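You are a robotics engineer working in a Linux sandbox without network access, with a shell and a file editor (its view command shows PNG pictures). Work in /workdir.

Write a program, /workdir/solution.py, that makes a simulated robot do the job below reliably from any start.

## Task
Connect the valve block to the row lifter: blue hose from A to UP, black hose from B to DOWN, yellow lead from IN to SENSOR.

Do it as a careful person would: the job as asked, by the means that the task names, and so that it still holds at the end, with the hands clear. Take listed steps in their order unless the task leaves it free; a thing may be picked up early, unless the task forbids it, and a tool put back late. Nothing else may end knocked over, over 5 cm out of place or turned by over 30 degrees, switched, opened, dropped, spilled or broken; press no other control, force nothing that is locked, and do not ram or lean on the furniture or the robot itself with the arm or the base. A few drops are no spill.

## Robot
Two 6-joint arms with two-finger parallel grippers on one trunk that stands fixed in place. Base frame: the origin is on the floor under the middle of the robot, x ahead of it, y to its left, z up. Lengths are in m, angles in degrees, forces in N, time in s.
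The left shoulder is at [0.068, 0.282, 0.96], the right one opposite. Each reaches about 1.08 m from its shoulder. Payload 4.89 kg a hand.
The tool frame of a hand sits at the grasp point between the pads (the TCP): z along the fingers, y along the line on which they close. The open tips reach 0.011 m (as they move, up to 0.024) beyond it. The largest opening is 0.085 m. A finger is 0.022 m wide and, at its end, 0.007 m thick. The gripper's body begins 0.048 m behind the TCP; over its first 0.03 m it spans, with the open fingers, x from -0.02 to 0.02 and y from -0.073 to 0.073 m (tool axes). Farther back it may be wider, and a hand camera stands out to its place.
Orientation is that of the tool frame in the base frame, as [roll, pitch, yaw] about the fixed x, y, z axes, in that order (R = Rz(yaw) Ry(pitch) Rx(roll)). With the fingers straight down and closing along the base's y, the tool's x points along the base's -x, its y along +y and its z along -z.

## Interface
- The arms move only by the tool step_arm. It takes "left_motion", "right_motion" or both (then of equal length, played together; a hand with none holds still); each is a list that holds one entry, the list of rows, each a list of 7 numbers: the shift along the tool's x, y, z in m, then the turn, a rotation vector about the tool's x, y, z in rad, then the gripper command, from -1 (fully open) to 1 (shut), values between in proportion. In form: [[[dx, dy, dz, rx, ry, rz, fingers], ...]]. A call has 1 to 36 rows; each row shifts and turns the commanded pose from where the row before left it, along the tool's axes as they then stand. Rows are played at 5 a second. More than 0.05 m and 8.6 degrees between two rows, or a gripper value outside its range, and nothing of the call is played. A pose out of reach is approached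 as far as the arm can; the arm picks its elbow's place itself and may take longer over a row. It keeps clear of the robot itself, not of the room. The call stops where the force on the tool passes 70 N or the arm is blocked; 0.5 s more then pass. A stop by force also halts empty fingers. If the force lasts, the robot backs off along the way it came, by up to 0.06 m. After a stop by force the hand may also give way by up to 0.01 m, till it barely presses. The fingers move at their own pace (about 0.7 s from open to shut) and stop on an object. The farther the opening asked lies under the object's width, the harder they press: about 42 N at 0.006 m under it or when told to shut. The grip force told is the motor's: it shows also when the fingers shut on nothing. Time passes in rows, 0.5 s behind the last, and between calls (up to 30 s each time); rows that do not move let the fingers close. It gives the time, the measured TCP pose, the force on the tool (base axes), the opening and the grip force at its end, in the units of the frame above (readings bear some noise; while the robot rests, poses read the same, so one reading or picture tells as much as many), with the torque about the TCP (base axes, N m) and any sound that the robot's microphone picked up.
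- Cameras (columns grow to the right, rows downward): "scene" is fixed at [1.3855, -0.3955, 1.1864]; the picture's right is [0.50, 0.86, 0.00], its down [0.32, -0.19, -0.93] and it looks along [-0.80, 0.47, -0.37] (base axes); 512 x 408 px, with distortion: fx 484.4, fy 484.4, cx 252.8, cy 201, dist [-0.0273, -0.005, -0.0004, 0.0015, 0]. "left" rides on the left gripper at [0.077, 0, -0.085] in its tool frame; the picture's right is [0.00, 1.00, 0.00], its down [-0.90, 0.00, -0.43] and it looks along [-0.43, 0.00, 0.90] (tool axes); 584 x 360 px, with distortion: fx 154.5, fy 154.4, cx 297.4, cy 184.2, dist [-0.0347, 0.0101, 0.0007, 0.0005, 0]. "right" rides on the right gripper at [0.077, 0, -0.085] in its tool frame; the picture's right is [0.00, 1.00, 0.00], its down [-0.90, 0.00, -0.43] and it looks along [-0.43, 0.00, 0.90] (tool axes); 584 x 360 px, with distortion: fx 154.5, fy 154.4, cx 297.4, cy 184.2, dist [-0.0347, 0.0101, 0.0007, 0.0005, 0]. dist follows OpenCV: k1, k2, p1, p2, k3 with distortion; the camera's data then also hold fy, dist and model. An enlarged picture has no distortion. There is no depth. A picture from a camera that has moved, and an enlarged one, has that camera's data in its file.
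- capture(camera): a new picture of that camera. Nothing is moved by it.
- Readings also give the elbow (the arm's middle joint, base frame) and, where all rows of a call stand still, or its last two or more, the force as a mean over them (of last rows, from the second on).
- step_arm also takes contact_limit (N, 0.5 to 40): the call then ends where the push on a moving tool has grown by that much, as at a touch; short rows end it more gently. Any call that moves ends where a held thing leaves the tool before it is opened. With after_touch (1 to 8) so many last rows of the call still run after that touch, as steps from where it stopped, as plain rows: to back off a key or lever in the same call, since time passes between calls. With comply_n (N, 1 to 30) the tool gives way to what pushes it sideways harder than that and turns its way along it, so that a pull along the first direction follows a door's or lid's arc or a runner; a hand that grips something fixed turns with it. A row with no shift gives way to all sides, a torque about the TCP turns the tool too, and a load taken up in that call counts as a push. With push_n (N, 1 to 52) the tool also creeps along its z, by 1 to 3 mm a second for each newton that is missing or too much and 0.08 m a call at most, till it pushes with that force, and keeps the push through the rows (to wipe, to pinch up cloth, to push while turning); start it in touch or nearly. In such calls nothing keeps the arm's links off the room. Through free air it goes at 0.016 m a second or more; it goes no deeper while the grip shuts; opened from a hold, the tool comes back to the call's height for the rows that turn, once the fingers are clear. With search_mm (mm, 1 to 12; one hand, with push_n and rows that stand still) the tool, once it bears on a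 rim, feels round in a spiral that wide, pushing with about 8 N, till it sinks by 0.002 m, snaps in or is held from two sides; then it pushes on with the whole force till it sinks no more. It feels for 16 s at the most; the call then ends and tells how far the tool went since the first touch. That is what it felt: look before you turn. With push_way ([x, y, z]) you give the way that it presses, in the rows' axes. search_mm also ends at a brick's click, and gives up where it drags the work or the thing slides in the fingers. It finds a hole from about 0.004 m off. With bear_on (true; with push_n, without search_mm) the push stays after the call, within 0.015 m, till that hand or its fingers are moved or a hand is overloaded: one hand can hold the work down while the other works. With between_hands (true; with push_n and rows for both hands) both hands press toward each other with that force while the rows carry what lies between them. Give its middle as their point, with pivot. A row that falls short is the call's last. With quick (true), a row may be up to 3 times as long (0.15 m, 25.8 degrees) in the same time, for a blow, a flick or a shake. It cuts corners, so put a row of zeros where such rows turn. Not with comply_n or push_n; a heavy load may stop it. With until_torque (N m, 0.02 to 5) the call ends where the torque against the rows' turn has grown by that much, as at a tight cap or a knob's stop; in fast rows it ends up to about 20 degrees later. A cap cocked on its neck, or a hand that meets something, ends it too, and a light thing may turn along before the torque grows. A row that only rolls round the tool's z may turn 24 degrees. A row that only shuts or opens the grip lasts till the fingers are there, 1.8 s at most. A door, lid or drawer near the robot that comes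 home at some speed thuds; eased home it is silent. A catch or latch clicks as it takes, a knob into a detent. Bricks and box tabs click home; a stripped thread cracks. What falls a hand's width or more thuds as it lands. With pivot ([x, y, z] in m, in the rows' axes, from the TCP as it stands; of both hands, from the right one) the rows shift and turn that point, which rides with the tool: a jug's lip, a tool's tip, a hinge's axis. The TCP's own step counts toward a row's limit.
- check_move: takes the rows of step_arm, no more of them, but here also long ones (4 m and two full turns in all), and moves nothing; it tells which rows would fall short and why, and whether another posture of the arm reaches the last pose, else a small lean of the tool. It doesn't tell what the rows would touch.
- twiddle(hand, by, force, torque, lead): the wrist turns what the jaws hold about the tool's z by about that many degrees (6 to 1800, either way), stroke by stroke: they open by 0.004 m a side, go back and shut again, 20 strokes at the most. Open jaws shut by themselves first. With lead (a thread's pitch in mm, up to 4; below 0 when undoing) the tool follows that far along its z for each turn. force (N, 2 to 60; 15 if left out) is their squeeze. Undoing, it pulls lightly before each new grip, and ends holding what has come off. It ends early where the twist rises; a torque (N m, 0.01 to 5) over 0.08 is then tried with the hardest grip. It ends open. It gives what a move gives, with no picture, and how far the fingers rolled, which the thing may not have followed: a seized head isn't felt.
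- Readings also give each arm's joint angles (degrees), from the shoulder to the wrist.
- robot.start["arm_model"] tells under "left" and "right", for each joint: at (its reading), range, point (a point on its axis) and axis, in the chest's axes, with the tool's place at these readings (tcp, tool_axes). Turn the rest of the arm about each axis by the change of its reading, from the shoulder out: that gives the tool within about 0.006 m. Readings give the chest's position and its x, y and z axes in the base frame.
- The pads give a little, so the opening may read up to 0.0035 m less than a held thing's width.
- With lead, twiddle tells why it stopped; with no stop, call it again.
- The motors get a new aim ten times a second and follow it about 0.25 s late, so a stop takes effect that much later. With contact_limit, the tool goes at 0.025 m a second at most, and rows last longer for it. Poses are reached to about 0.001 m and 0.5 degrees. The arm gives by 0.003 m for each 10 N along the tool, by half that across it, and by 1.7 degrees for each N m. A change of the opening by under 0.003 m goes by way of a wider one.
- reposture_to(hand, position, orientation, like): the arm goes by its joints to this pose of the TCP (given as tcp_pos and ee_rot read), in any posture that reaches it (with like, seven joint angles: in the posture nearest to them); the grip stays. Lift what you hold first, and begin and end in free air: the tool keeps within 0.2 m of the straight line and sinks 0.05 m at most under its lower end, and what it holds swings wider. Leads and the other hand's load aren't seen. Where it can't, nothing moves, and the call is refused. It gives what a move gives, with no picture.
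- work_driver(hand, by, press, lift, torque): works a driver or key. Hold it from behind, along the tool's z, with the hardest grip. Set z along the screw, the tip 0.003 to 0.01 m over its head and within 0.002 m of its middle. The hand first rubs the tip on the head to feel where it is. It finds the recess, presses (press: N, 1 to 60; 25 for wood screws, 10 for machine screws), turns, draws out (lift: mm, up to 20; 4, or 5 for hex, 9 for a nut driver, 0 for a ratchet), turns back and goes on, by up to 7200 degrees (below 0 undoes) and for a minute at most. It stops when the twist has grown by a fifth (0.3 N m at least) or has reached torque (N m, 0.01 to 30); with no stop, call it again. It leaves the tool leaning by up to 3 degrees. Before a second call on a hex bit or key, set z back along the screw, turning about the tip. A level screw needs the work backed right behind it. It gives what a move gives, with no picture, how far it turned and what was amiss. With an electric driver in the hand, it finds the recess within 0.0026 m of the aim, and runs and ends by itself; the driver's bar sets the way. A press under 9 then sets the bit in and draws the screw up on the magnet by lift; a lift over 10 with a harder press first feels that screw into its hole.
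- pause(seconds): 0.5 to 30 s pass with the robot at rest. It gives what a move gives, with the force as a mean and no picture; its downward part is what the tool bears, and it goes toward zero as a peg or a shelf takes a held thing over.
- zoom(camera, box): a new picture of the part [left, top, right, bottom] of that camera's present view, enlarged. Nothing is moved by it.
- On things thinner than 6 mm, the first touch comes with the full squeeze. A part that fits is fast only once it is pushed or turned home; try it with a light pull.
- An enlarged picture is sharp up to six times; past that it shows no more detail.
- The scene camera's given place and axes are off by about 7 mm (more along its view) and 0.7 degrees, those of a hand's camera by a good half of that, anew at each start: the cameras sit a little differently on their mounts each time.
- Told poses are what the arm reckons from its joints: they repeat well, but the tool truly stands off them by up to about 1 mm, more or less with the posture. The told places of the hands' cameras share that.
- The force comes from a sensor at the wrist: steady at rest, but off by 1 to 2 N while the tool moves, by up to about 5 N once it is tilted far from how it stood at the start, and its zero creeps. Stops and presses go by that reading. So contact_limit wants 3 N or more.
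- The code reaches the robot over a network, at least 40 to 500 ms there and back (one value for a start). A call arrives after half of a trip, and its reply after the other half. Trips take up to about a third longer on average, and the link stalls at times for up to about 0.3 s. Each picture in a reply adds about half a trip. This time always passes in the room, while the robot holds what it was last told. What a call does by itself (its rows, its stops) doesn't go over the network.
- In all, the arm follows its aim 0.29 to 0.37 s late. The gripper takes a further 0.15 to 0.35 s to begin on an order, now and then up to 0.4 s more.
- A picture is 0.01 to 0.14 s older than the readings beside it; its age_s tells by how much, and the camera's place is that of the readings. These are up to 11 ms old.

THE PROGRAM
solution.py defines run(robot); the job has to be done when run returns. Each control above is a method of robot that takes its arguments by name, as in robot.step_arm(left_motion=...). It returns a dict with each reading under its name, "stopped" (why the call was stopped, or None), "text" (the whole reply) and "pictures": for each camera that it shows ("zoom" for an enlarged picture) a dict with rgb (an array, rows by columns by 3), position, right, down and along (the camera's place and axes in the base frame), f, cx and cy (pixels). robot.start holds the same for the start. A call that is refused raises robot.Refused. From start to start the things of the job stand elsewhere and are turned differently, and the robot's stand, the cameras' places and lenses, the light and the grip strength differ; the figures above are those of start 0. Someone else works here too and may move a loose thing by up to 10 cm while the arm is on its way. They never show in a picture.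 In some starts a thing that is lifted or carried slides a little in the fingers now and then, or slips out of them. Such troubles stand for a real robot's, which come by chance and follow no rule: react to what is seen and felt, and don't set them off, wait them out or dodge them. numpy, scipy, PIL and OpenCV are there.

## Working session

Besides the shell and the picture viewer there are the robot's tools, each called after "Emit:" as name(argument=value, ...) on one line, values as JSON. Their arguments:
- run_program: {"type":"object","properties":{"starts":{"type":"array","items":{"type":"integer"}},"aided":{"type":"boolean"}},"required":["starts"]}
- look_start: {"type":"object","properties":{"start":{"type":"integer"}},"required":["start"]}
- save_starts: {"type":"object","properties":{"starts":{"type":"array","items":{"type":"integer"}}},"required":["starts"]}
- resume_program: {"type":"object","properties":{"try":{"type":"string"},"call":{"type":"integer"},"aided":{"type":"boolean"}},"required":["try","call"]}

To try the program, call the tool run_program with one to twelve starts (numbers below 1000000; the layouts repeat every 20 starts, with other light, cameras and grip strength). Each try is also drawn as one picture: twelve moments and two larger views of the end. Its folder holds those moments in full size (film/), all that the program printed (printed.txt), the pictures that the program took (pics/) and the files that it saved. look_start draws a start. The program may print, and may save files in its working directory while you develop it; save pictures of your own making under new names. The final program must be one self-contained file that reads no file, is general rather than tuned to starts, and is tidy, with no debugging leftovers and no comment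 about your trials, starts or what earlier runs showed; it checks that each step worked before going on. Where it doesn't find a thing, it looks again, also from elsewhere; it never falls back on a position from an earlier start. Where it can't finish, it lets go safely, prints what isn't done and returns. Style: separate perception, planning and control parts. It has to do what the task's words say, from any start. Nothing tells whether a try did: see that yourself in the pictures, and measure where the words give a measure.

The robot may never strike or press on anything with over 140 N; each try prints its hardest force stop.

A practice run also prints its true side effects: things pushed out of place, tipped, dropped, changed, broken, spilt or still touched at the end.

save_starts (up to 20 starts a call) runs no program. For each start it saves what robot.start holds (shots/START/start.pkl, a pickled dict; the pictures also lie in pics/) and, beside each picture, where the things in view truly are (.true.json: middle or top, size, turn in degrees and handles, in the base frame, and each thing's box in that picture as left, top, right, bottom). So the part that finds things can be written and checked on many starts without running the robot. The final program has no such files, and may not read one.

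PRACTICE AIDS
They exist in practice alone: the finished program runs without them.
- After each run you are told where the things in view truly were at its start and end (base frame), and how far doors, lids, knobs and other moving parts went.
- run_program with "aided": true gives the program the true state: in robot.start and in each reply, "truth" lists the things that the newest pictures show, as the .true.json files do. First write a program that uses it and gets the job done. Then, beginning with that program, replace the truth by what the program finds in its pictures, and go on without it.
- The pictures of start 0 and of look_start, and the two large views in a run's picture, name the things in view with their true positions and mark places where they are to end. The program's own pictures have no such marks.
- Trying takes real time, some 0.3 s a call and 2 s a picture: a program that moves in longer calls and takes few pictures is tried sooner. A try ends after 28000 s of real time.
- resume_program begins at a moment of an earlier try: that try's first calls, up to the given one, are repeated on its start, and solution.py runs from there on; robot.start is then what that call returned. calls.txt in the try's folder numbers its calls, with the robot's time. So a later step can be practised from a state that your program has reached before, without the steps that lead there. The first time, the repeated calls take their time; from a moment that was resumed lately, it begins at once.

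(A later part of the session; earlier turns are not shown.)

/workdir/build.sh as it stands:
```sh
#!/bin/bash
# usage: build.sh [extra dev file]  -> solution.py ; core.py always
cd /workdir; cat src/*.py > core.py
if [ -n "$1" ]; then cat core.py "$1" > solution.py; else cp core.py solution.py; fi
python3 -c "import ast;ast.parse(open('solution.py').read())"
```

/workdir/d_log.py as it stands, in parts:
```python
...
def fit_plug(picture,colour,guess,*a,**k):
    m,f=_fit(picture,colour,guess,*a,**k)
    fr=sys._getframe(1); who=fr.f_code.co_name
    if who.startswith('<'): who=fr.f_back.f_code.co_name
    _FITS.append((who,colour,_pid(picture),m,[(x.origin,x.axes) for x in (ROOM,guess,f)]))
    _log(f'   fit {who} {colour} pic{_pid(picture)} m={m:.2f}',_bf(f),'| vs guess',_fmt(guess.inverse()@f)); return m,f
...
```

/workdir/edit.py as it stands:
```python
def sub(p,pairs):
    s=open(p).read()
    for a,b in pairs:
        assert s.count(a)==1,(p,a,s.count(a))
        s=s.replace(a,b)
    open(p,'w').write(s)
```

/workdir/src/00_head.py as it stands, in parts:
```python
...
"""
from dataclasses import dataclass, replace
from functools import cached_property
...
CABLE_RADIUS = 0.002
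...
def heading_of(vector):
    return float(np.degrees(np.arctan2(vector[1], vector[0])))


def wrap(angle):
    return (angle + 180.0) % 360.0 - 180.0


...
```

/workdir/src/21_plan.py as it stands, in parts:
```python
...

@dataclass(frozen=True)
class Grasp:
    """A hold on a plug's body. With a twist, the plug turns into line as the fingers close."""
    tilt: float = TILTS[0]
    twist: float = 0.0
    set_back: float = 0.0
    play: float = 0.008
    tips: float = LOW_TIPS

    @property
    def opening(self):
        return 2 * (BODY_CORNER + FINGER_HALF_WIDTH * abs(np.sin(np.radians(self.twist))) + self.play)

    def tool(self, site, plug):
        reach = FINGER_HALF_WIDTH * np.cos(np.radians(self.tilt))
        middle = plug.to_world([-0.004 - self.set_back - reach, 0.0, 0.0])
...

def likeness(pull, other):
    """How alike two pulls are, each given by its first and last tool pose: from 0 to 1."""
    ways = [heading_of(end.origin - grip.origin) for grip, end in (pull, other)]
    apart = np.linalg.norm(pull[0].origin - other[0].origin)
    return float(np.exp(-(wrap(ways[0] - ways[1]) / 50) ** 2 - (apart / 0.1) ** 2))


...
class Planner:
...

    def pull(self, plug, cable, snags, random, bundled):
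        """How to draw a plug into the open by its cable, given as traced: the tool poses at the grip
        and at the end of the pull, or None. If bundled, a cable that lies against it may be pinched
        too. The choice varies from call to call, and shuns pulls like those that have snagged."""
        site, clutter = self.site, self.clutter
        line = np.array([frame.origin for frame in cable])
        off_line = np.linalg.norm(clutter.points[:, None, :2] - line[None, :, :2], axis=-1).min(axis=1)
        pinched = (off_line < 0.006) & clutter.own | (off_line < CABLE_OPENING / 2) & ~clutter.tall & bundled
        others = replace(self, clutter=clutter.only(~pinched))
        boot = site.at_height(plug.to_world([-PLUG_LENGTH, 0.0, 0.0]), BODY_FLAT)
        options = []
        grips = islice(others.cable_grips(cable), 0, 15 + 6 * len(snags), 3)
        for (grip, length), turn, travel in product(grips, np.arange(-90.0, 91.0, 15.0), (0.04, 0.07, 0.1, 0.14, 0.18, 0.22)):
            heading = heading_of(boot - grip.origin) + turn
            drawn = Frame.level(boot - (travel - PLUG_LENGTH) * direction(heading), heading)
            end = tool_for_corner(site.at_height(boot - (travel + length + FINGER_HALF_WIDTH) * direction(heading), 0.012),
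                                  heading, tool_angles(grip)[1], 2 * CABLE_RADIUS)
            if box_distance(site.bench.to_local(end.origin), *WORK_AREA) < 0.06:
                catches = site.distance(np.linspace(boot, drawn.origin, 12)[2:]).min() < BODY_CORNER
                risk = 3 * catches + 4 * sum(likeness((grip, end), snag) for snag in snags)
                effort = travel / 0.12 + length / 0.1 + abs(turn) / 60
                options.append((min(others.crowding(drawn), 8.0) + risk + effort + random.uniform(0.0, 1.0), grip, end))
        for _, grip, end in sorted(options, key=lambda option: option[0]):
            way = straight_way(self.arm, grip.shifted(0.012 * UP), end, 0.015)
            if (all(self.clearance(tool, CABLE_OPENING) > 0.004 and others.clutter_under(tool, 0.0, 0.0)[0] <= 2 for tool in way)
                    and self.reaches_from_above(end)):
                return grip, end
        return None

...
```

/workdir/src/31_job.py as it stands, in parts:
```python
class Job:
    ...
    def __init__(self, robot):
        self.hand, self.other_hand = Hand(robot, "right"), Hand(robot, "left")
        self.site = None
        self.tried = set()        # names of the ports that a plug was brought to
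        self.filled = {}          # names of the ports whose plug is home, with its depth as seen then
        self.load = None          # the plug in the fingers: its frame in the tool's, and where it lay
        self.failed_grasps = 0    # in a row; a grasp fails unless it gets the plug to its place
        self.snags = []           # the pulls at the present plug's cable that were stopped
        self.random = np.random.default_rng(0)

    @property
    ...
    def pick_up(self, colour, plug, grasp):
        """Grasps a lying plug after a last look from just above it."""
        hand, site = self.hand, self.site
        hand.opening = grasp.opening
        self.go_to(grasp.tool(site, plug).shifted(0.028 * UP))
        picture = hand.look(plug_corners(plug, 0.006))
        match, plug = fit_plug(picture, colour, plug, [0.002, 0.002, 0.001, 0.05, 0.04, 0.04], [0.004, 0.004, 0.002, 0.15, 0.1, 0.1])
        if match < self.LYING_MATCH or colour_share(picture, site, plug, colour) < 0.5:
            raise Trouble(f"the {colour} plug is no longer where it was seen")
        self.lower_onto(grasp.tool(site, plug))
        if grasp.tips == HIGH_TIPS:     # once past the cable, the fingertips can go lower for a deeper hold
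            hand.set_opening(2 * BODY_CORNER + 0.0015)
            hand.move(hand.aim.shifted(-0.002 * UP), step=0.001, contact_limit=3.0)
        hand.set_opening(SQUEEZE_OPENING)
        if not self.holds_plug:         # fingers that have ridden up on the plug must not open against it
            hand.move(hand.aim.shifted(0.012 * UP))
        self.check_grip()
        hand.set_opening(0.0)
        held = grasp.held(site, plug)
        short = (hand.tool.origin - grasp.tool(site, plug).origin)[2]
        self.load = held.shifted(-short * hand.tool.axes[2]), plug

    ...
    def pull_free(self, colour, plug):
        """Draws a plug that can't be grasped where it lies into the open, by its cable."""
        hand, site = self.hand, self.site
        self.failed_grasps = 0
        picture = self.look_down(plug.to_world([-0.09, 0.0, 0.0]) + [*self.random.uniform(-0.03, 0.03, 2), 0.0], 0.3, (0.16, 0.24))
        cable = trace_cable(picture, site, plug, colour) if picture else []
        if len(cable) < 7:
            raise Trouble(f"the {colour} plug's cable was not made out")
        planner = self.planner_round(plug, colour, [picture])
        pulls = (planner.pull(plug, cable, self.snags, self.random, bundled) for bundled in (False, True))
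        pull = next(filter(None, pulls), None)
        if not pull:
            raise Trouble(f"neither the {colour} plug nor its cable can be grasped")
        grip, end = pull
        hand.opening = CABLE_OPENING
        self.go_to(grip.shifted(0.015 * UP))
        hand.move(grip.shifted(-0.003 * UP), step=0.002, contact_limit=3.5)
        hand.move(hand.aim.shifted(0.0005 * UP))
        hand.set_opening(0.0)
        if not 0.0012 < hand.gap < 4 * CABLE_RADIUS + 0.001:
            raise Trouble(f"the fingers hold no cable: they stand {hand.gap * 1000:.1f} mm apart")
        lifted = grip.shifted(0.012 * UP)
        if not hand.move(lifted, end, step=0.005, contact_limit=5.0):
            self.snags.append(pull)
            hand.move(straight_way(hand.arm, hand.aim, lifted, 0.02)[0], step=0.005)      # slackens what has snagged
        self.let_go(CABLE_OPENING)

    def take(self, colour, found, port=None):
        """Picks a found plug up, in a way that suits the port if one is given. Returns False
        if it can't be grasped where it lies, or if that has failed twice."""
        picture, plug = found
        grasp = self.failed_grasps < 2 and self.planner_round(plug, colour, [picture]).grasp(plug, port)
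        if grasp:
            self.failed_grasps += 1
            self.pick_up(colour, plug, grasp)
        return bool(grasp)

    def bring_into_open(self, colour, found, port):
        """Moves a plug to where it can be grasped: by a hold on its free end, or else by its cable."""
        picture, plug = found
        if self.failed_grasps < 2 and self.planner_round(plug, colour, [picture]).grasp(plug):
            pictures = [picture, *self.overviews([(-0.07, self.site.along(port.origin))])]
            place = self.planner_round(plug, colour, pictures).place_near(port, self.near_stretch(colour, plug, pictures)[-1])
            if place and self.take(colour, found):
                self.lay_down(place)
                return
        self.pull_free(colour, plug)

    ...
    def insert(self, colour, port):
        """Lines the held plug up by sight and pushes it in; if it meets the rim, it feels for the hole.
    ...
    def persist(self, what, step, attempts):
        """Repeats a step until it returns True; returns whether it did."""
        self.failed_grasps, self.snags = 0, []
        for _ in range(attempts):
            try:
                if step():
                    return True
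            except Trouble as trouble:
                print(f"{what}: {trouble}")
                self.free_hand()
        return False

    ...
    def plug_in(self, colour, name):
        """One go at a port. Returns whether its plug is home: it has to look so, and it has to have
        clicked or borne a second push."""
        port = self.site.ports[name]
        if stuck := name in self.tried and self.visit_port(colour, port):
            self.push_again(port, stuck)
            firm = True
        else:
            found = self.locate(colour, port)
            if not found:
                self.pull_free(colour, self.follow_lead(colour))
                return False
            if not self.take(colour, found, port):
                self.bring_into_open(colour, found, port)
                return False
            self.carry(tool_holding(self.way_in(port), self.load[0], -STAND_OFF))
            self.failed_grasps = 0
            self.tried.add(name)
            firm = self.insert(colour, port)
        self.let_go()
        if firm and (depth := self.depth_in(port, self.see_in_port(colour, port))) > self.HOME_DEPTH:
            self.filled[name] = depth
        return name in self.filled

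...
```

View /workdir/v/a.png

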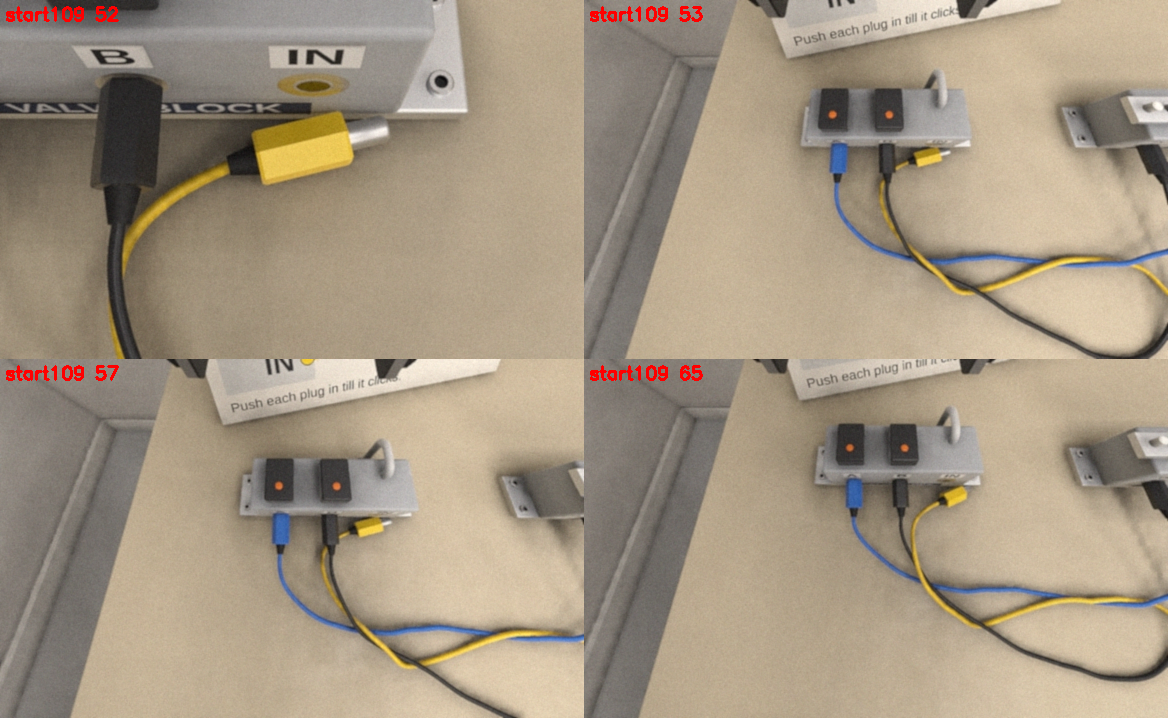

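```bash
cd /workdir && cp -r src src_v5 && cat > e1.py <<'EOF'
from edit import sub
sub('src/00_head.py',[("from dataclasses import dataclass, replace","from dataclasses import dataclass, field, replace")])
sub('src/21_plan.py',[
('''def likeness(pull, other):
    """How alike two pulls are, each given by its first and last tool pose: from 0 to 1."""
    ways = [heading_of(end.origin - grip.origin) for grip, end in (pull, other)]
    apart = np.linalg.norm(pull[0].origin - other[0].origin)
    return float(np.exp(-(wrap(ways[0] - ways[1]) / 50) ** 2 - (apart / 0.1) ** 2))
''','''@dataclass
class Setbacks:
    """What has failed so far with one plug."""
    grasps: int = 0                                 # in a row; a grasp fails unless it gets the plug to its place
    misses: list = field(default_factory=list)      # tool poses at which the fingers missed its cable
    snags: list = field(default_factory=list)       # pulls at its cable that were stopped: first and last tool pose

    def likeness(self, grip, end):
        """How much a pull is like those that have failed: up to 1 for each."""
        total = sum(np.linalg.norm(grip.origin - miss.origin) < 0.025 for miss in self.misses)
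        for first, last in self.snags:
            turn = wrap(heading_of(end.origin - grip.origin) - heading_of(last.origin - first.origin))
            total += np.exp(-(turn / 50) ** 2 - (np.linalg.norm(grip.origin - first.origin) / 0.1) ** 2)
        return float(total)
'''),
("def pull(self, plug, cable, snags, random, bundled):","def pull(self, plug, cable, setbacks, random, bundled):"),
("shuns pulls like those that have snagged.","shuns pulls like those that have failed."),
("15 + 6 * len(snags), 3)","15 + 6 * len(setbacks.misses + setbacks.snags), 3)"),
("4 * sum(likeness((grip, end), snag) for snag in snags)","4 * setbacks.likeness(grip, end)"),
])
sub('src/31_job.py',[
('''        self.failed_grasps = 0    # in a row; a grasp fails unless it gets the plug to its place
        self.snags = []           # the pulls at the present plug's cable that were stopped
''','''        self.setbacks = Setbacks()
'''),
('''        hand, site = self.hand, self.site
        self.failed_grasps = 0
''','''        hand, site = self.hand, self.site
        self.setbacks.grasps = 0
'''),
("planner.pull(plug, cable, self.snags, self.random, bundled)","planner.pull(plug, cable, self.setbacks, self.random, bundled)"),
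('''4 * CABLE_RADIUS + 0.001:
''','''4 * CABLE_RADIUS + 0.001:
            self.setbacks.misses.append(grip)
'''),
("self.snags.append(pull)","self.setbacks.snags.append(pull)"),
("grasp = self.failed_grasps < 2 and","grasp = self.setbacks.grasps < 2 and"),
("self.failed_grasps += 1","self.setbacks.grasps += 1"),
("if self.failed_grasps < 2 and","if self.setbacks.grasps < 2 and"),
("self.failed_grasps, self.snags = 0, []","self.setbacks = Setbacks()"),
('''            self.failed_grasps = 0
            self.tried.add(name)
            firm = self.insert(colour, port)
''','''            self.tried.add(name)
            firm = self.insert(colour, port)
            self.setbacks.grasps = 0
'''),
('''        match, plug = fit_plug(picture, colour, plug, [0.002, 0.002, 0.001, 0.05, 0.04, 0.04], [0.004, 0.004, 0.002, 0.15, 0.1, 0.1])
''','''        match, plug = fit_plug(picture, colour, plug, [0.002, 0.002, 0.001, 0.05, 0.04, 0.04],
                               [0.004, 0.004, 0.002, 0.15, 0.1, 0.1])
'''),
])
EOF
python3 e1.py; grep -n "failed_grasps\|snags" src/*.py d_log.py; awk 'length>125 {print FILENAME": "FNR": "length}' src/*.py; cat src/10_picture.py src/11_blocks.py src/20_arm.py
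```

```text
src/21_plan.py:102:    snags: list = field(default_factory=list)       # pulls at its cable that were stopped: first and last tool pose
src/21_plan.py:107:        for first, last in self.snags:
src/21_plan.py:267:        grips = islice(others.cable_grips(cable), 0, 15 + 6 * len(setbacks.misses + setbacks.snags), 3)
src/31_job.py:267:            self.setbacks.snags.append(pull)
src/11_blocks.py: 105: 126
src/11_blocks.py: 199: 126
src/12_plugs.py: 89: 126
src/12_plugs.py: 206: 129
src/12_plugs.py: 222: 130
src/12_plugs.py: 254: 134
src/21_plan.py: 124: 131
src/21_plan.py: 132: 131
src/21_plan.py: 203: 130
src/21_plan.py: 268: 126
src/21_plan.py: 280: 129
src/21_plan.py: 289: 129
src/21_plan.py: 298: 127
src/31_job.py: 153: 138
src/31_job.py: 158: 131
src/31_job.py: 247: 131
src/31_job.py: 286: 126
src/31_job.py: 372: 132
src/31_job.py: 408: 129
# ======================================================================================
# Perception
# ======================================================================================

@dataclass
class Picture:
    """An enlarged picture, free of distortion. The camera's axes are right, down, along."""
    rgb: np.ndarray
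    told: Frame                   # the camera's place as the robot tells it
    focal: float
    centre: np.ndarray
    mount_error: np.ndarray       # from the told to the true camera, as for Frame.nudged

    def __post_init__(self):
        self.camera = self.told.nudged(self.mount_error)
        self.grey = self.rgb.mean(axis=2)

    @staticmethod
    def from_reply(data, mount_error):
        axes = Rotation.from_matrix(np.column_stack([data["right"], data["down"], data["along"]])).as_matrix()
        return Picture(np.asarray(data["rgb"], np.float32), Frame(np.asarray(data["position"], float), axes),
                       data["f"], np.array([data["cx"], data["cy"]]), mount_error)

    @cached_property
    def edges(self):
        return edge_field(self)

    def project(self, points, camera=None):
        local = (camera or self.camera).to_local(points)
        return local[..., :2] / np.maximum(local[..., 2:], 1e-6) * self.focal + self.centre

    def rays(self, pixels):
        flat = (np.asarray(pixels, float) - self.centre) / self.focal
        return np.concatenate([flat, np.ones_like(flat[..., :1])], axis=-1) @ self.camera.axes.T

    def covers(self, points, border=2):
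        pixels = self.project(points)
        return np.all((pixels >= border) & (pixels <= np.array(self.grey.shape[::-1]) - 1 - border), axis=-1)

    def sample(self, points, image):
        """The image's values at a two-dimensional array of points in the room."""
        return sample_pixels(image, self.project(points))


def sample_pixels(image, pixels):
    pixels = np.clip(pixels, -1e4, 1e4).astype(np.float32)
    return cv2.remap(image, pixels, None, cv2.INTER_LINEAR, borderMode=cv2.BORDER_REPLICATE)


def blur(image, sigma):
    return cv2.GaussianBlur(image, (0, 0), sigma)


def correlation(values, pattern):
    """The normalised correlation along the last axis."""
    values = values - values.mean(axis=-1, keepdims=True)
    pattern = pattern - pattern.mean()
    return values @ pattern / (np.linalg.norm(values, axis=-1) * np.linalg.norm(pattern) + 1e-9)


# -- Blocks ----------------------------------------------------------------------------

PORT_OFFSETS = np.array([[0.0, PORT_PITCH, 0.0], [0.0, 0.0, 0.0], [0.0, -PORT_PITCH, 0.0]])


def ports_of(block):
    """The frames of a block's ports, from left to right."""
    return [Frame(origin, block.axes) for origin in block.to_world(PORT_OFFSETS)]


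def face_points(flat):
    """Points of a block's face from (to the right, up), in the block's frame."""
    return np.stack([np.zeros_like(flat[..., 0]), -flat[..., 0], flat[..., 1]], axis=-1)


def face_pattern():
    """Points on a face with the brightness expected there: holes, labels and name plate."""
    spots = []
    for port in (-PORT_PITCH, 0.0, PORT_PITCH):
        for angle in np.arange(0.0, 360.0, 45.0):
            x, y, _ = direction(angle)
            spots.append((port + 0.0015 * x, 0.0015 * y, 0.0))
            spots.append((port + 0.0085 * x, 0.0085 * y, 1.0))
        spots += [(port + x, y, 1.3) for x in (-0.0072, 0.0072) for y in (0.0165, 0.0275)]
    for x in np.linspace(-0.043, 0.043, 12):
        spots += [(x, -0.0165, 0.25), (x, -0.0255, 0.25), (x, -0.0115, 1.0)]
    spots += [(x, y, 1.0) for x in (-0.066, -0.025, 0.025, 0.066) for y in (-0.006, 0.0, 0.006)]
    spots += [(x, y, 0.9) for x in (-0.066, -0.058, 0.058, 0.066) for y in (-0.017, -0.023)]
    spots = np.array(spots)
    return face_points(spots[:, :2]), spots[:, 2]


def dark_spots(picture, count=90):
    """The pixels of small dark spots that are brighter all round."""
    log = np.log(picture.grey + 8.0)
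    found = []
    for sigma in (0.9, 1.5, 2.5, 4.0, 6.5):
        inner = blur(log, sigma * 0.7)
        around = [ndimage.shift(inner, np.round(2.8 * sigma * direction(angle)[:2]), order=0, mode="nearest")
                  for angle in range(0, 360, 45)]
        contrast = np.min(around, axis=0) - inner
        bowl = blur(log, sigma * 1.6) - blur(log, sigma)
        peaks = (bowl == ndimage.maximum_filter(bowl, size=5)) & (contrast > 0.15)
        peaks[[0, -1], :] = peaks[:, [0, -1]] = False
        for row, column in zip(*np.nonzero(peaks)):
            pixel = (column + parabola_top(bowl[row, column - 1:column + 2]),
                     row + parabola_top(bowl[row - 1:row + 2, column]))
            found.append((contrast[row, column], sigma, pixel))
    spots = []
    for _, sigma, pixel in sorted(found, reverse=True):
        if len(spots) < count and all(np.hypot(*np.subtract(pixel, other)) > 2 * sigma for other in spots):
            spots.append(pixel)
    return np.array(spots).reshape(-1, 2)


def parabola_top(values):
    """Where the parabola through three values has its top, from the middle one."""
    bend = values[0] - 2 * values[1] + values[2]
    return float(0.5 * (values[0] - values[2]) / bend) if bend < 0 else 0.0


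def find_blocks(picture):
    """The blocks whose faces the picture shows. Any two dark spots may be the outer holes:
    being level and a known way apart, they fix a pose, which the face's pattern tests."""
    rays = picture.rays(dark_spots(picture))
    rays = rays[rays[:, 2] < -0.1]
    rays = rays / -rays[:, 2:]
    points, brightness = face_pattern()
    poses = []
    for left, right in product(rays, rays):
        if left[0] * right[1] - left[1] * right[0] >= 0:
            continue
        drop = 2 * PORT_PITCH / np.linalg.norm(left - right)
        if 0.03 < drop < 0.8:
            poses.append(Frame.level(picture.camera.origin + drop * (left + right) / 2,
                                     heading_of(left - right) - 90.0))
    if not poses:
        return []
    world = np.array([pose.to_world(points) for pose in poses])
    scores = correlation(picture.sample(world, picture.grey), brightness) * picture.covers(world).all(axis=1)
    blocks = []
    for index in np.argsort(-scores)[:np.count_nonzero(scores > 0.8)]:
        pose = poses[index]
        if (all(np.linalg.norm(pose.origin - other.origin) > 0.1 for other in blocks)
                and sum(hole_pixel(picture, port) is not None for port in ports_of(pose)) >= 2):
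            blocks.append(pose)
    return blocks


def hole_pixel(picture, port):
    """The pixel of the middle of the hole expected at a port's frame, or None."""
    step = 0.0002
    flat = grid(np.arange(-40, 41) * step, np.arange(-40, 41) * step)
    points = port.to_world(face_points(flat))
    if not picture.covers(points).all():
        return None
    patch = picture.sample(points, picture.grey)
    dark, bright = np.percentile(patch, [4, 70])
    darkness = np.clip(2 * (bright - patch) / (bright - dark + 1e-6) - 0.5, 0, 1)
    labels, _ = ndimage.label(darkness > 0.5)
    blob = labels == np.argmax(np.bincount(labels[labels > 0], minlength=2))
    radius = np.sqrt(blob.sum() / np.pi) * step
    if dark > 0.7 * bright or abs(radius - HOLE_RADIUS) > 0.0012:
        return None
    middle = np.average(flat.reshape(-1, 2), axis=0, weights=(darkness * ndimage.binary_dilation(blob, iterations=3)).ravel())
    if np.linalg.norm(flat[blob] - middle, axis=1).max() > radius + 0.0009:
        return None
    return picture.project(port.to_world(face_points(middle)))


def sight_holes(picture, blocks):
    """Sightings (picture, block index, port index, port's frame, pixel) of roughly known blocks."""
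    sightings = []
    for seen in find_blocks(picture):
        for index, block in enumerate(blocks):
            if np.linalg.norm(seen.origin - block.origin) < 0.045:
                sightings += [(picture, index, port, frame, hole_pixel(picture, frame))
                              for port, frame in enumerate(ports_of(seen))]
    return [sighting for sighting in sightings if sighting[-1] is not None]


def adjust_blocks_and_mount(sightings, blocks):
    """Fits the blocks' poses and the error of the camera's mount to sightings of the holes.
    Returns them with the typical misfit, as a length at the holes."""
    def unpack(values):
        return values[:6], [Frame.level(row[:3], np.degrees(row[3])) for row in values[6:].reshape(-1, 4)]

    def misfits(values):
        mount_error, frames = unpack(values)
        rows = []
        for picture, block, port, _, pixel in sightings:
            hole = frames[block].to_world(PORT_OFFSETS[port])
            scale = np.linalg.norm(hole - picture.told.origin) / picture.focal
            rows.append((picture.project(hole, picture.told.nudged(mount_error)) - pixel) * scale)
        return np.ravel(rows)

    def residuals(values):
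        return np.concatenate([misfits(values) / 0.0002, values[:3] / 0.005, values[3:6] / 0.007,
                               (values[6:] - first[6:]) / 0.1])

    first = np.concatenate([np.zeros(6)] + [[*block.origin, np.radians(block.heading)] for block in blocks])
    best = least_squares(residuals, first, x_scale=0.001, loss="soft_l1", f_scale=2.0).x
    return *unpack(best), float(np.sqrt(np.mean(misfits(best) ** 2)))


def ink_shape(ink):
    """A word's ink, cropped and brought to a fixed size, and its width over its height."""
    rows, columns = np.nonzero(ink > 0.5)
    if len(rows) < 20:
        return np.zeros(48 * 16), 0.1
    crop = ink[rows.min():rows.max() + 1, columns.min():columns.max() + 1].astype(np.float32)
    return blur(cv2.resize(crop, (48, 16), interpolation=cv2.INTER_AREA), 1.0).ravel(), crop.shape[1] / crop.shape[0]


def label_scores(picture, port):
    """How well the label over a port matches each of the port names."""
    flat = grid(np.arange(-0.0235, 0.0235, 0.0002), np.arange(0.0288, 0.0152, -0.0002))
    patch = picture.sample(port.to_world(face_points(flat)), picture.grey)
    dark, bright = np.percentile(patch, [2, 60])
    shape, aspect = ink_shape(np.clip((bright - patch) / (bright - dark + 1e-6), 0, 1))
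    scores = []
    for name in PORT_NAMES:
        canvas = np.zeros((120, 480), np.uint8)
        cv2.putText(canvas, name, (20, 95), cv2.FONT_HERSHEY_SIMPLEX, 3.0, 1, 11)
        drawn, drawn_aspect = ink_shape(canvas)
        scores.append(correlation(shape, drawn) - 0.7 * abs(np.log(aspect / drawn_aspect)))
    return np.array(scores)


def read_port_names(sightings):
    """The index (three to a block) of the port that bears each name, or None if a label is unclear."""
    scores = [[] for _ in PORT_NAMES]
    for picture, block, port, frame, _ in sightings:
        scores[3 * block + port].append(label_scores(picture, frame))
    if not all(scores):
        return None
    table = np.array([np.max(rows, axis=0) for rows in scores])
    ports, names = linear_sum_assignment(-table)
    if table[ports, names].min() < 0.4:
        return None
    return {PORT_NAMES[name]: port for port, name in zip(ports, names)}


def box_distance(points, low, high):
    """The distance of points from a box; below zero inside it."""
    outside = np.maximum(np.subtract(low, points), np.subtract(points, high))
    return np.linalg.norm(np.maximum(outside, 0), axis=-1) + np.minimum(outside.max(axis=-1), 0)


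class Site:
    """The blocks, their ports by name and the bench, as one hand's camera measures them."""

    def __init__(self, blocks, port_indices):
        self.blocks, self.port_indices = blocks, port_indices
        ports = [port for block in blocks for port in ports_of(block)]
        self.ports = {name: ports[index] for name, index in port_indices.items()}
        self.bench = Frame.level(np.mean([block.origin for block in blocks], axis=0) - PORT_HEIGHT * UP,
                                 heading_of(sum(block.axes[:, 0] for block in blocks)))
        self.boxes = [(block, box) for block in blocks for box in BLOCK_BOXES] + [(self.bench, box) for box in KEEP_OUT_BOXES]
        self.boxes += [(blocks[port_indices["A"] // 3], VALVE_TOP_BOX), (blocks[port_indices["UP"] // 3], LIFTER_TOP_BOX)]

    def height(self, points):
        return np.asarray(points)[..., 2] - self.bench.origin[2]

    def at_height(self, point, height):
        return np.array([point[0], point[1], self.bench.origin[2] + height])

    def along(self, point):
        """How far a point lies to the left of the middle between the blocks."""
        return float(self.bench.to_local(point)[1])

    def distance(self, points):
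        """The distance of points from the blocks and from the space round them that is not free."""
        return np.min([box_distance(frame.to_local(points), *box) for frame, box in self.boxes], axis=0)


# ======================================================================================
# Planning
# ======================================================================================

class Arm:
    """An arm's kinematics, to tell which tool poses it reaches with room to spare."""
    JOINT_MARGIN = 10.0

    def __init__(self, start, side):
        model = start["arm_model"][side]
        chest = Frame(np.array(start["chest position"]), np.array(start["chest axes"]).T)
        moving = np.linalg.norm(model["axis"], axis=1) > 0.5
        axes = np.array(model["axis"])[moving] @ chest.axes.T
        self.axes = axes / np.linalg.norm(axes, axis=1, keepdims=True)
        self.points = chest.to_world(np.array(model["point"])[moving])
        self.limits = np.array(model["range"])[moving] - np.array(model["at"])[moving, None]
        self.rest = chest @ Frame(np.array(model["tcp"]),
                                  Rotation.from_matrix(np.array(model["tool_axes"]).T).as_matrix())
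        self.base = self.points[0]

    def forward(self, turns):
        """The tool and its Jacobian with the joints turned from their start (rad)."""
        carried = ROOM
        axes, points = [], []
        for axis, point, turn in zip(self.axes, self.points, Rotation.from_rotvec(self.axes * turns[:, None]).as_matrix()):
            axes.append(carried.axes @ axis)
            points.append(carried.to_world(point))
            carried = carried @ Frame(point - turn @ point, turn)
        tool = carried @ self.rest
        return tool, np.hstack([np.cross(axes, tool.origin - points), axes]).T

    def unwound_angles(self, tool):
        """A tool's angles as the wrist can take them: heading within half a turn of the way the arm points."""
        heading, tilt, roll = tool_angles(tool)
        outward = heading_of(tool.origin - self.base)
        return np.array([outward + wrap(heading - outward), tilt, roll])

    def reaches(self, tool):
        angles = self.unwound_angles(tool)
        goals = [Frame.tool(self.rest.origin + share * (tool.origin - self.rest.origin), *(share * angles))
                 for share in np.linspace(0.125, 1.0, 8)] + [tool] * 12
        turns = np.zeros(len(self.axes))
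        for goal in goals:
            now, jacobian = self.forward(turns)
            error = np.concatenate([goal.origin - now.origin, Rotation.from_matrix(goal.axes @ now.axes.T).as_rotvec()])
            if goal is tool and np.abs(error).max() < 5e-4:
                return True
            turns = turns + np.linalg.solve(jacobian.T @ jacobian + 1e-5 * np.eye(len(turns)), jacobian.T @ error)
            turns = np.clip(turns, *np.radians(self.limits + [self.JOINT_MARGIN, -self.JOINT_MARGIN]).T)
        return False


def straight_way(arm, start, goal, step):
    """Tool poses on the straight way from a start to a goal, at most a step and a row's turn apart."""
    first, last = [np.concatenate([pose.origin, arm.unwound_angles(pose)]) for pose in (start, goal)]
    count = max(np.linalg.norm((last - first)[:3]) / step, np.linalg.norm((last - first)[3:]) / 7.0, 1)
    return [Frame.tool(values[:3], *values[3:]) for values in np.linspace(first, last, int(np.ceil(count)) + 1)[1:]]
```

```bash
cd /workdir && awk 'length>120 {print FILENAME":"FNR":"$0}' src/*.py; ./build.sh; python3 - <<'EOF'
import ast,re,collections
s=open('/workdir/core.py').read(); t=ast.parse(s)
defs=set()
for n in ast.walk(t):
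    if isinstance(n,(ast.FunctionDef,ast.ClassDef)): defs.add(n.name)
    if isinstance(n,ast.Name) and isinstance(n.ctx,ast.Store): defs.add(n.id)
    if isinstance(n,ast.Attribute) and isinstance(n.ctx,ast.Store): defs.add(n.attr)
    if isinstance(n,ast.alias): defs.add(n.asname or n.name)
loads=collections.Counter()
for n in ast.walk(t):
    if isinstance(n,ast.Name) and isinstance(n.ctx,ast.Load): loads[n.id]+=1
    if isinstance(n,ast.Attribute) and isinstance(n.ctx,ast.Load): loads[n.attr]+=1
print('unused',[d for d in defs if not loads[d]])
for f in ast.walk(t):
    if isinstance(f,ast.FunctionDef):
        st={n.id for n in ast.walk(f) if isinstance(n,ast.Name) and isinstance(n.ctx,ast.Store)}|{a.arg for a in f.args.args}
        ld={n.id for n in ast.walk(f) if isinstance(n,ast.Name) and isinstance(n.ctx,ast.Load)}
        u=st-ld-{'_','self'}
        if u: print(f.name,u)
print(len(s.splitlines()))
EOF
```

```text
src/11_blocks.py:105:    middle = np.average(flat.reshape(-1, 2), axis=0, weights=(darkness * ndimage.binary_dilation(blob, iterations=3)).ravel())
src/11_blocks.py:199:        self.boxes = [(block, box) for block in blocks for box in BLOCK_BOXES] + [(self.bench, box) for box in KEEP_OUT_BOXES]
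src/11_blocks.py:200:        self.boxes += [(blocks[port_indices["A"] // 3], VALVE_TOP_BOX), (blocks[port_indices["UP"] // 3], LIFTER_TOP_BOX)]
src/12_plugs.py:89:        corners = np.array([[(x, radius * np.cos(angle), radius * np.sin(angle)) for angle in angles] for x, radius in rings])
src/12_plugs.py:166:        weights = weights * np.linalg.norm(flat, axis=1) * (np.abs(points @ current.axes.T @ camera.axes[:, 0]) < slot / 2)
src/12_plugs.py:206:        return Clutter(np.vstack([self.points, points]), np.r_[self.tall, ~none], np.r_[self.own, none], np.r_[self.loose, none])
src/12_plugs.py:222:        hidden = [solid.hides(plug.to_local(points[near]), plug.to_local(picture.camera.origin)) for solid in plug_solids(colour)]
src/12_plugs.py:229:    pins = ndimage.binary_opening(seen["metal"] & beside, np.ones((3, 3))) & ndimage.binary_dilation(bodies, iterations=14)
src/12_plugs.py:254:        points = paths[:, -1, None, :3] - step * np.dstack([np.cos(np.radians(headings)), np.sin(np.radians(headings)), 0 * headings])
src/12_plugs.py:255:        totals = scores[:, None] + np.where(picture.covers(points), picture.sample(points, worth), -0.6) - (turns / 30) ** 2
src/12_plugs.py:258:        kept = np.unravel_index(order[np.sort(np.unique(cells[order], axis=0, return_index=True)[1])[:400]], totals.shape)
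src/20_arm.py:25:        for axis, point, turn in zip(self.axes, self.points, Rotation.from_rotvec(self.axes * turns[:, None]).as_matrix()):
src/21_plan.py:94:    return np.vstack([bow] + [np.linspace(port.origin, port.to_world([-PLUG_LENGTH, 0, 0]), 20) for port in (first, second)])
src/21_plan.py:124:        seated = [box_distance(port.to_local(points), (-0.045, -0.009, -0.009), (0.0, 0.009, 0.009)) for port in self.filled_ports]
src/21_plan.py:132:        return self.arm.reaches(tool) and self.arm.reaches(Frame(self.site.at_height(tool.origin, SAFE_HEIGHT + 0.015), tool.axes))
src/21_plan.py:168:        near = replace(self, clutter=self.clutter.only(np.linalg.norm(self.clutter.points - plug.origin, axis=1) < 0.08))
src/21_plan.py:174:            bite = (plug.to_world([-BODY_LENGTH / 2, 0, 0]) - tool.to_world([0, 0, fingertip_reach(2 * BODY_CORNER)]))[2]
src/21_plan.py:203:        return replace(self, filled_ports=[port for pair in connections for port in pair], clutter=self.clutter.with_tall(cables))
src/21_plan.py:268:        for (grip, length), turn, travel in product(grips, np.arange(-90.0, 91.0, 15.0), (0.04, 0.07, 0.1, 0.14, 0.18, 0.22)):
src/21_plan.py:271:            end = tool_for_corner(site.at_height(boot - (travel + length + FINGER_HALF_WIDTH) * direction(heading), 0.012),
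src/21_plan.py:280:            if (all(self.clearance(tool, CABLE_OPENING) > 0.004 and others.clutter_under(tool, 0.0, 0.0)[0] <= 2 for tool in way)
src/21_plan.py:288:        lifted, over = (tool.shifted((height - self.site.height(tool.to_world(held.origin))) * UP) for tool in (start, goal))
src/21_plan.py:289:        clear = all(self.clearance(tool, 2 * BODY_CORNER) > 0.002 and self.site.distance(plug_corners(tool @ held)).min() > 0.002
src/21_plan.py:298:        for back, tilt, facing in product((0.0, 0.05, 0.1, 0.15, 0.22), (0.0, 15.0, 30.0), (self.site.bench.heading, outward)):
src/21_plan.py:299:            tool = tool_with_camera_at(mount, self.site.at_height(target - back * direction(outward), height), facing, tilt)
src/21_plan.py:301:            if -0.65 < sight[1] / sight[2] < 0.0 and self.clearance(tool, FULL_OPENING) > 0.012 and self.arm.reaches(tool):
src/30_hand.py:99:        return Picture.from_reply(self.ask(self.robot.zoom, camera=self.side, box=box)["pictures"]["zoom"], self.mount_error)
src/31_job.py:84:            for x, y, heading in ((0.5, -0.1, 45), (0.62, -0.12, 90), (0.45, -0.05, 0), (0.45, 0.05, -45), (0.45, -0.3, 20)):
src/31_job.py:137:        targets = (self.site.bench.to_world([*(place + self.random.uniform(-0.015, 0.015, 2)), 0.0]) for place in places)
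src/31_job.py:153:        places = [(-0.09, 0.2 * side), (-0.09, -0.2 * side), (-0.13, 0.0), (-0.03, 0.33 * side), (-0.2, 0.1 * side), (-0.03, 0.08 * side)]
src/31_job.py:158:            while later and (self.seated_end(colour) or side * self.site.along(later[-1].origin) > (0.1 if count == 1 else -0.06)):
src/31_job.py:247:        picture = self.look_down(plug.to_world([-0.09, 0.0, 0.0]) + [*self.random.uniform(-0.03, 0.03, 2), 0.0], 0.3, (0.16, 0.24))
src/31_job.py:286:            place = self.planner_round(plug, colour, pictures).place_near(port, self.near_stretch(colour, plug, pictures)[-1])
src/31_job.py:300:                hand.move(Frame(self.site.at_height(hand.aim.origin, 0.02), hand.aim.axes), step=0.005, contact_limit=4.0)
src/31_job.py:372:                hand.play([hand.row()] * 3, push_n=12.0, search_mm=5.0, push_way=list(map(float, hand.aim.axes.T @ way.axes[:, 0])))
src/31_job.py:408:        tool = tool_holding(way, held).shifted(plug.to_world([-BODY_LENGTH / 2, 0, 0]) - port.to_world([-BODY_LENGTH / 2, 0, 0]))
src/31_job.py:440:        rough = next((rough for rough in roughs if self.site.along(rough.origin) * self.site.along(port.origin) > 0), None)
unused ['__init__', '__matmul__', 'run', '__post_init__', '_']
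1695
```

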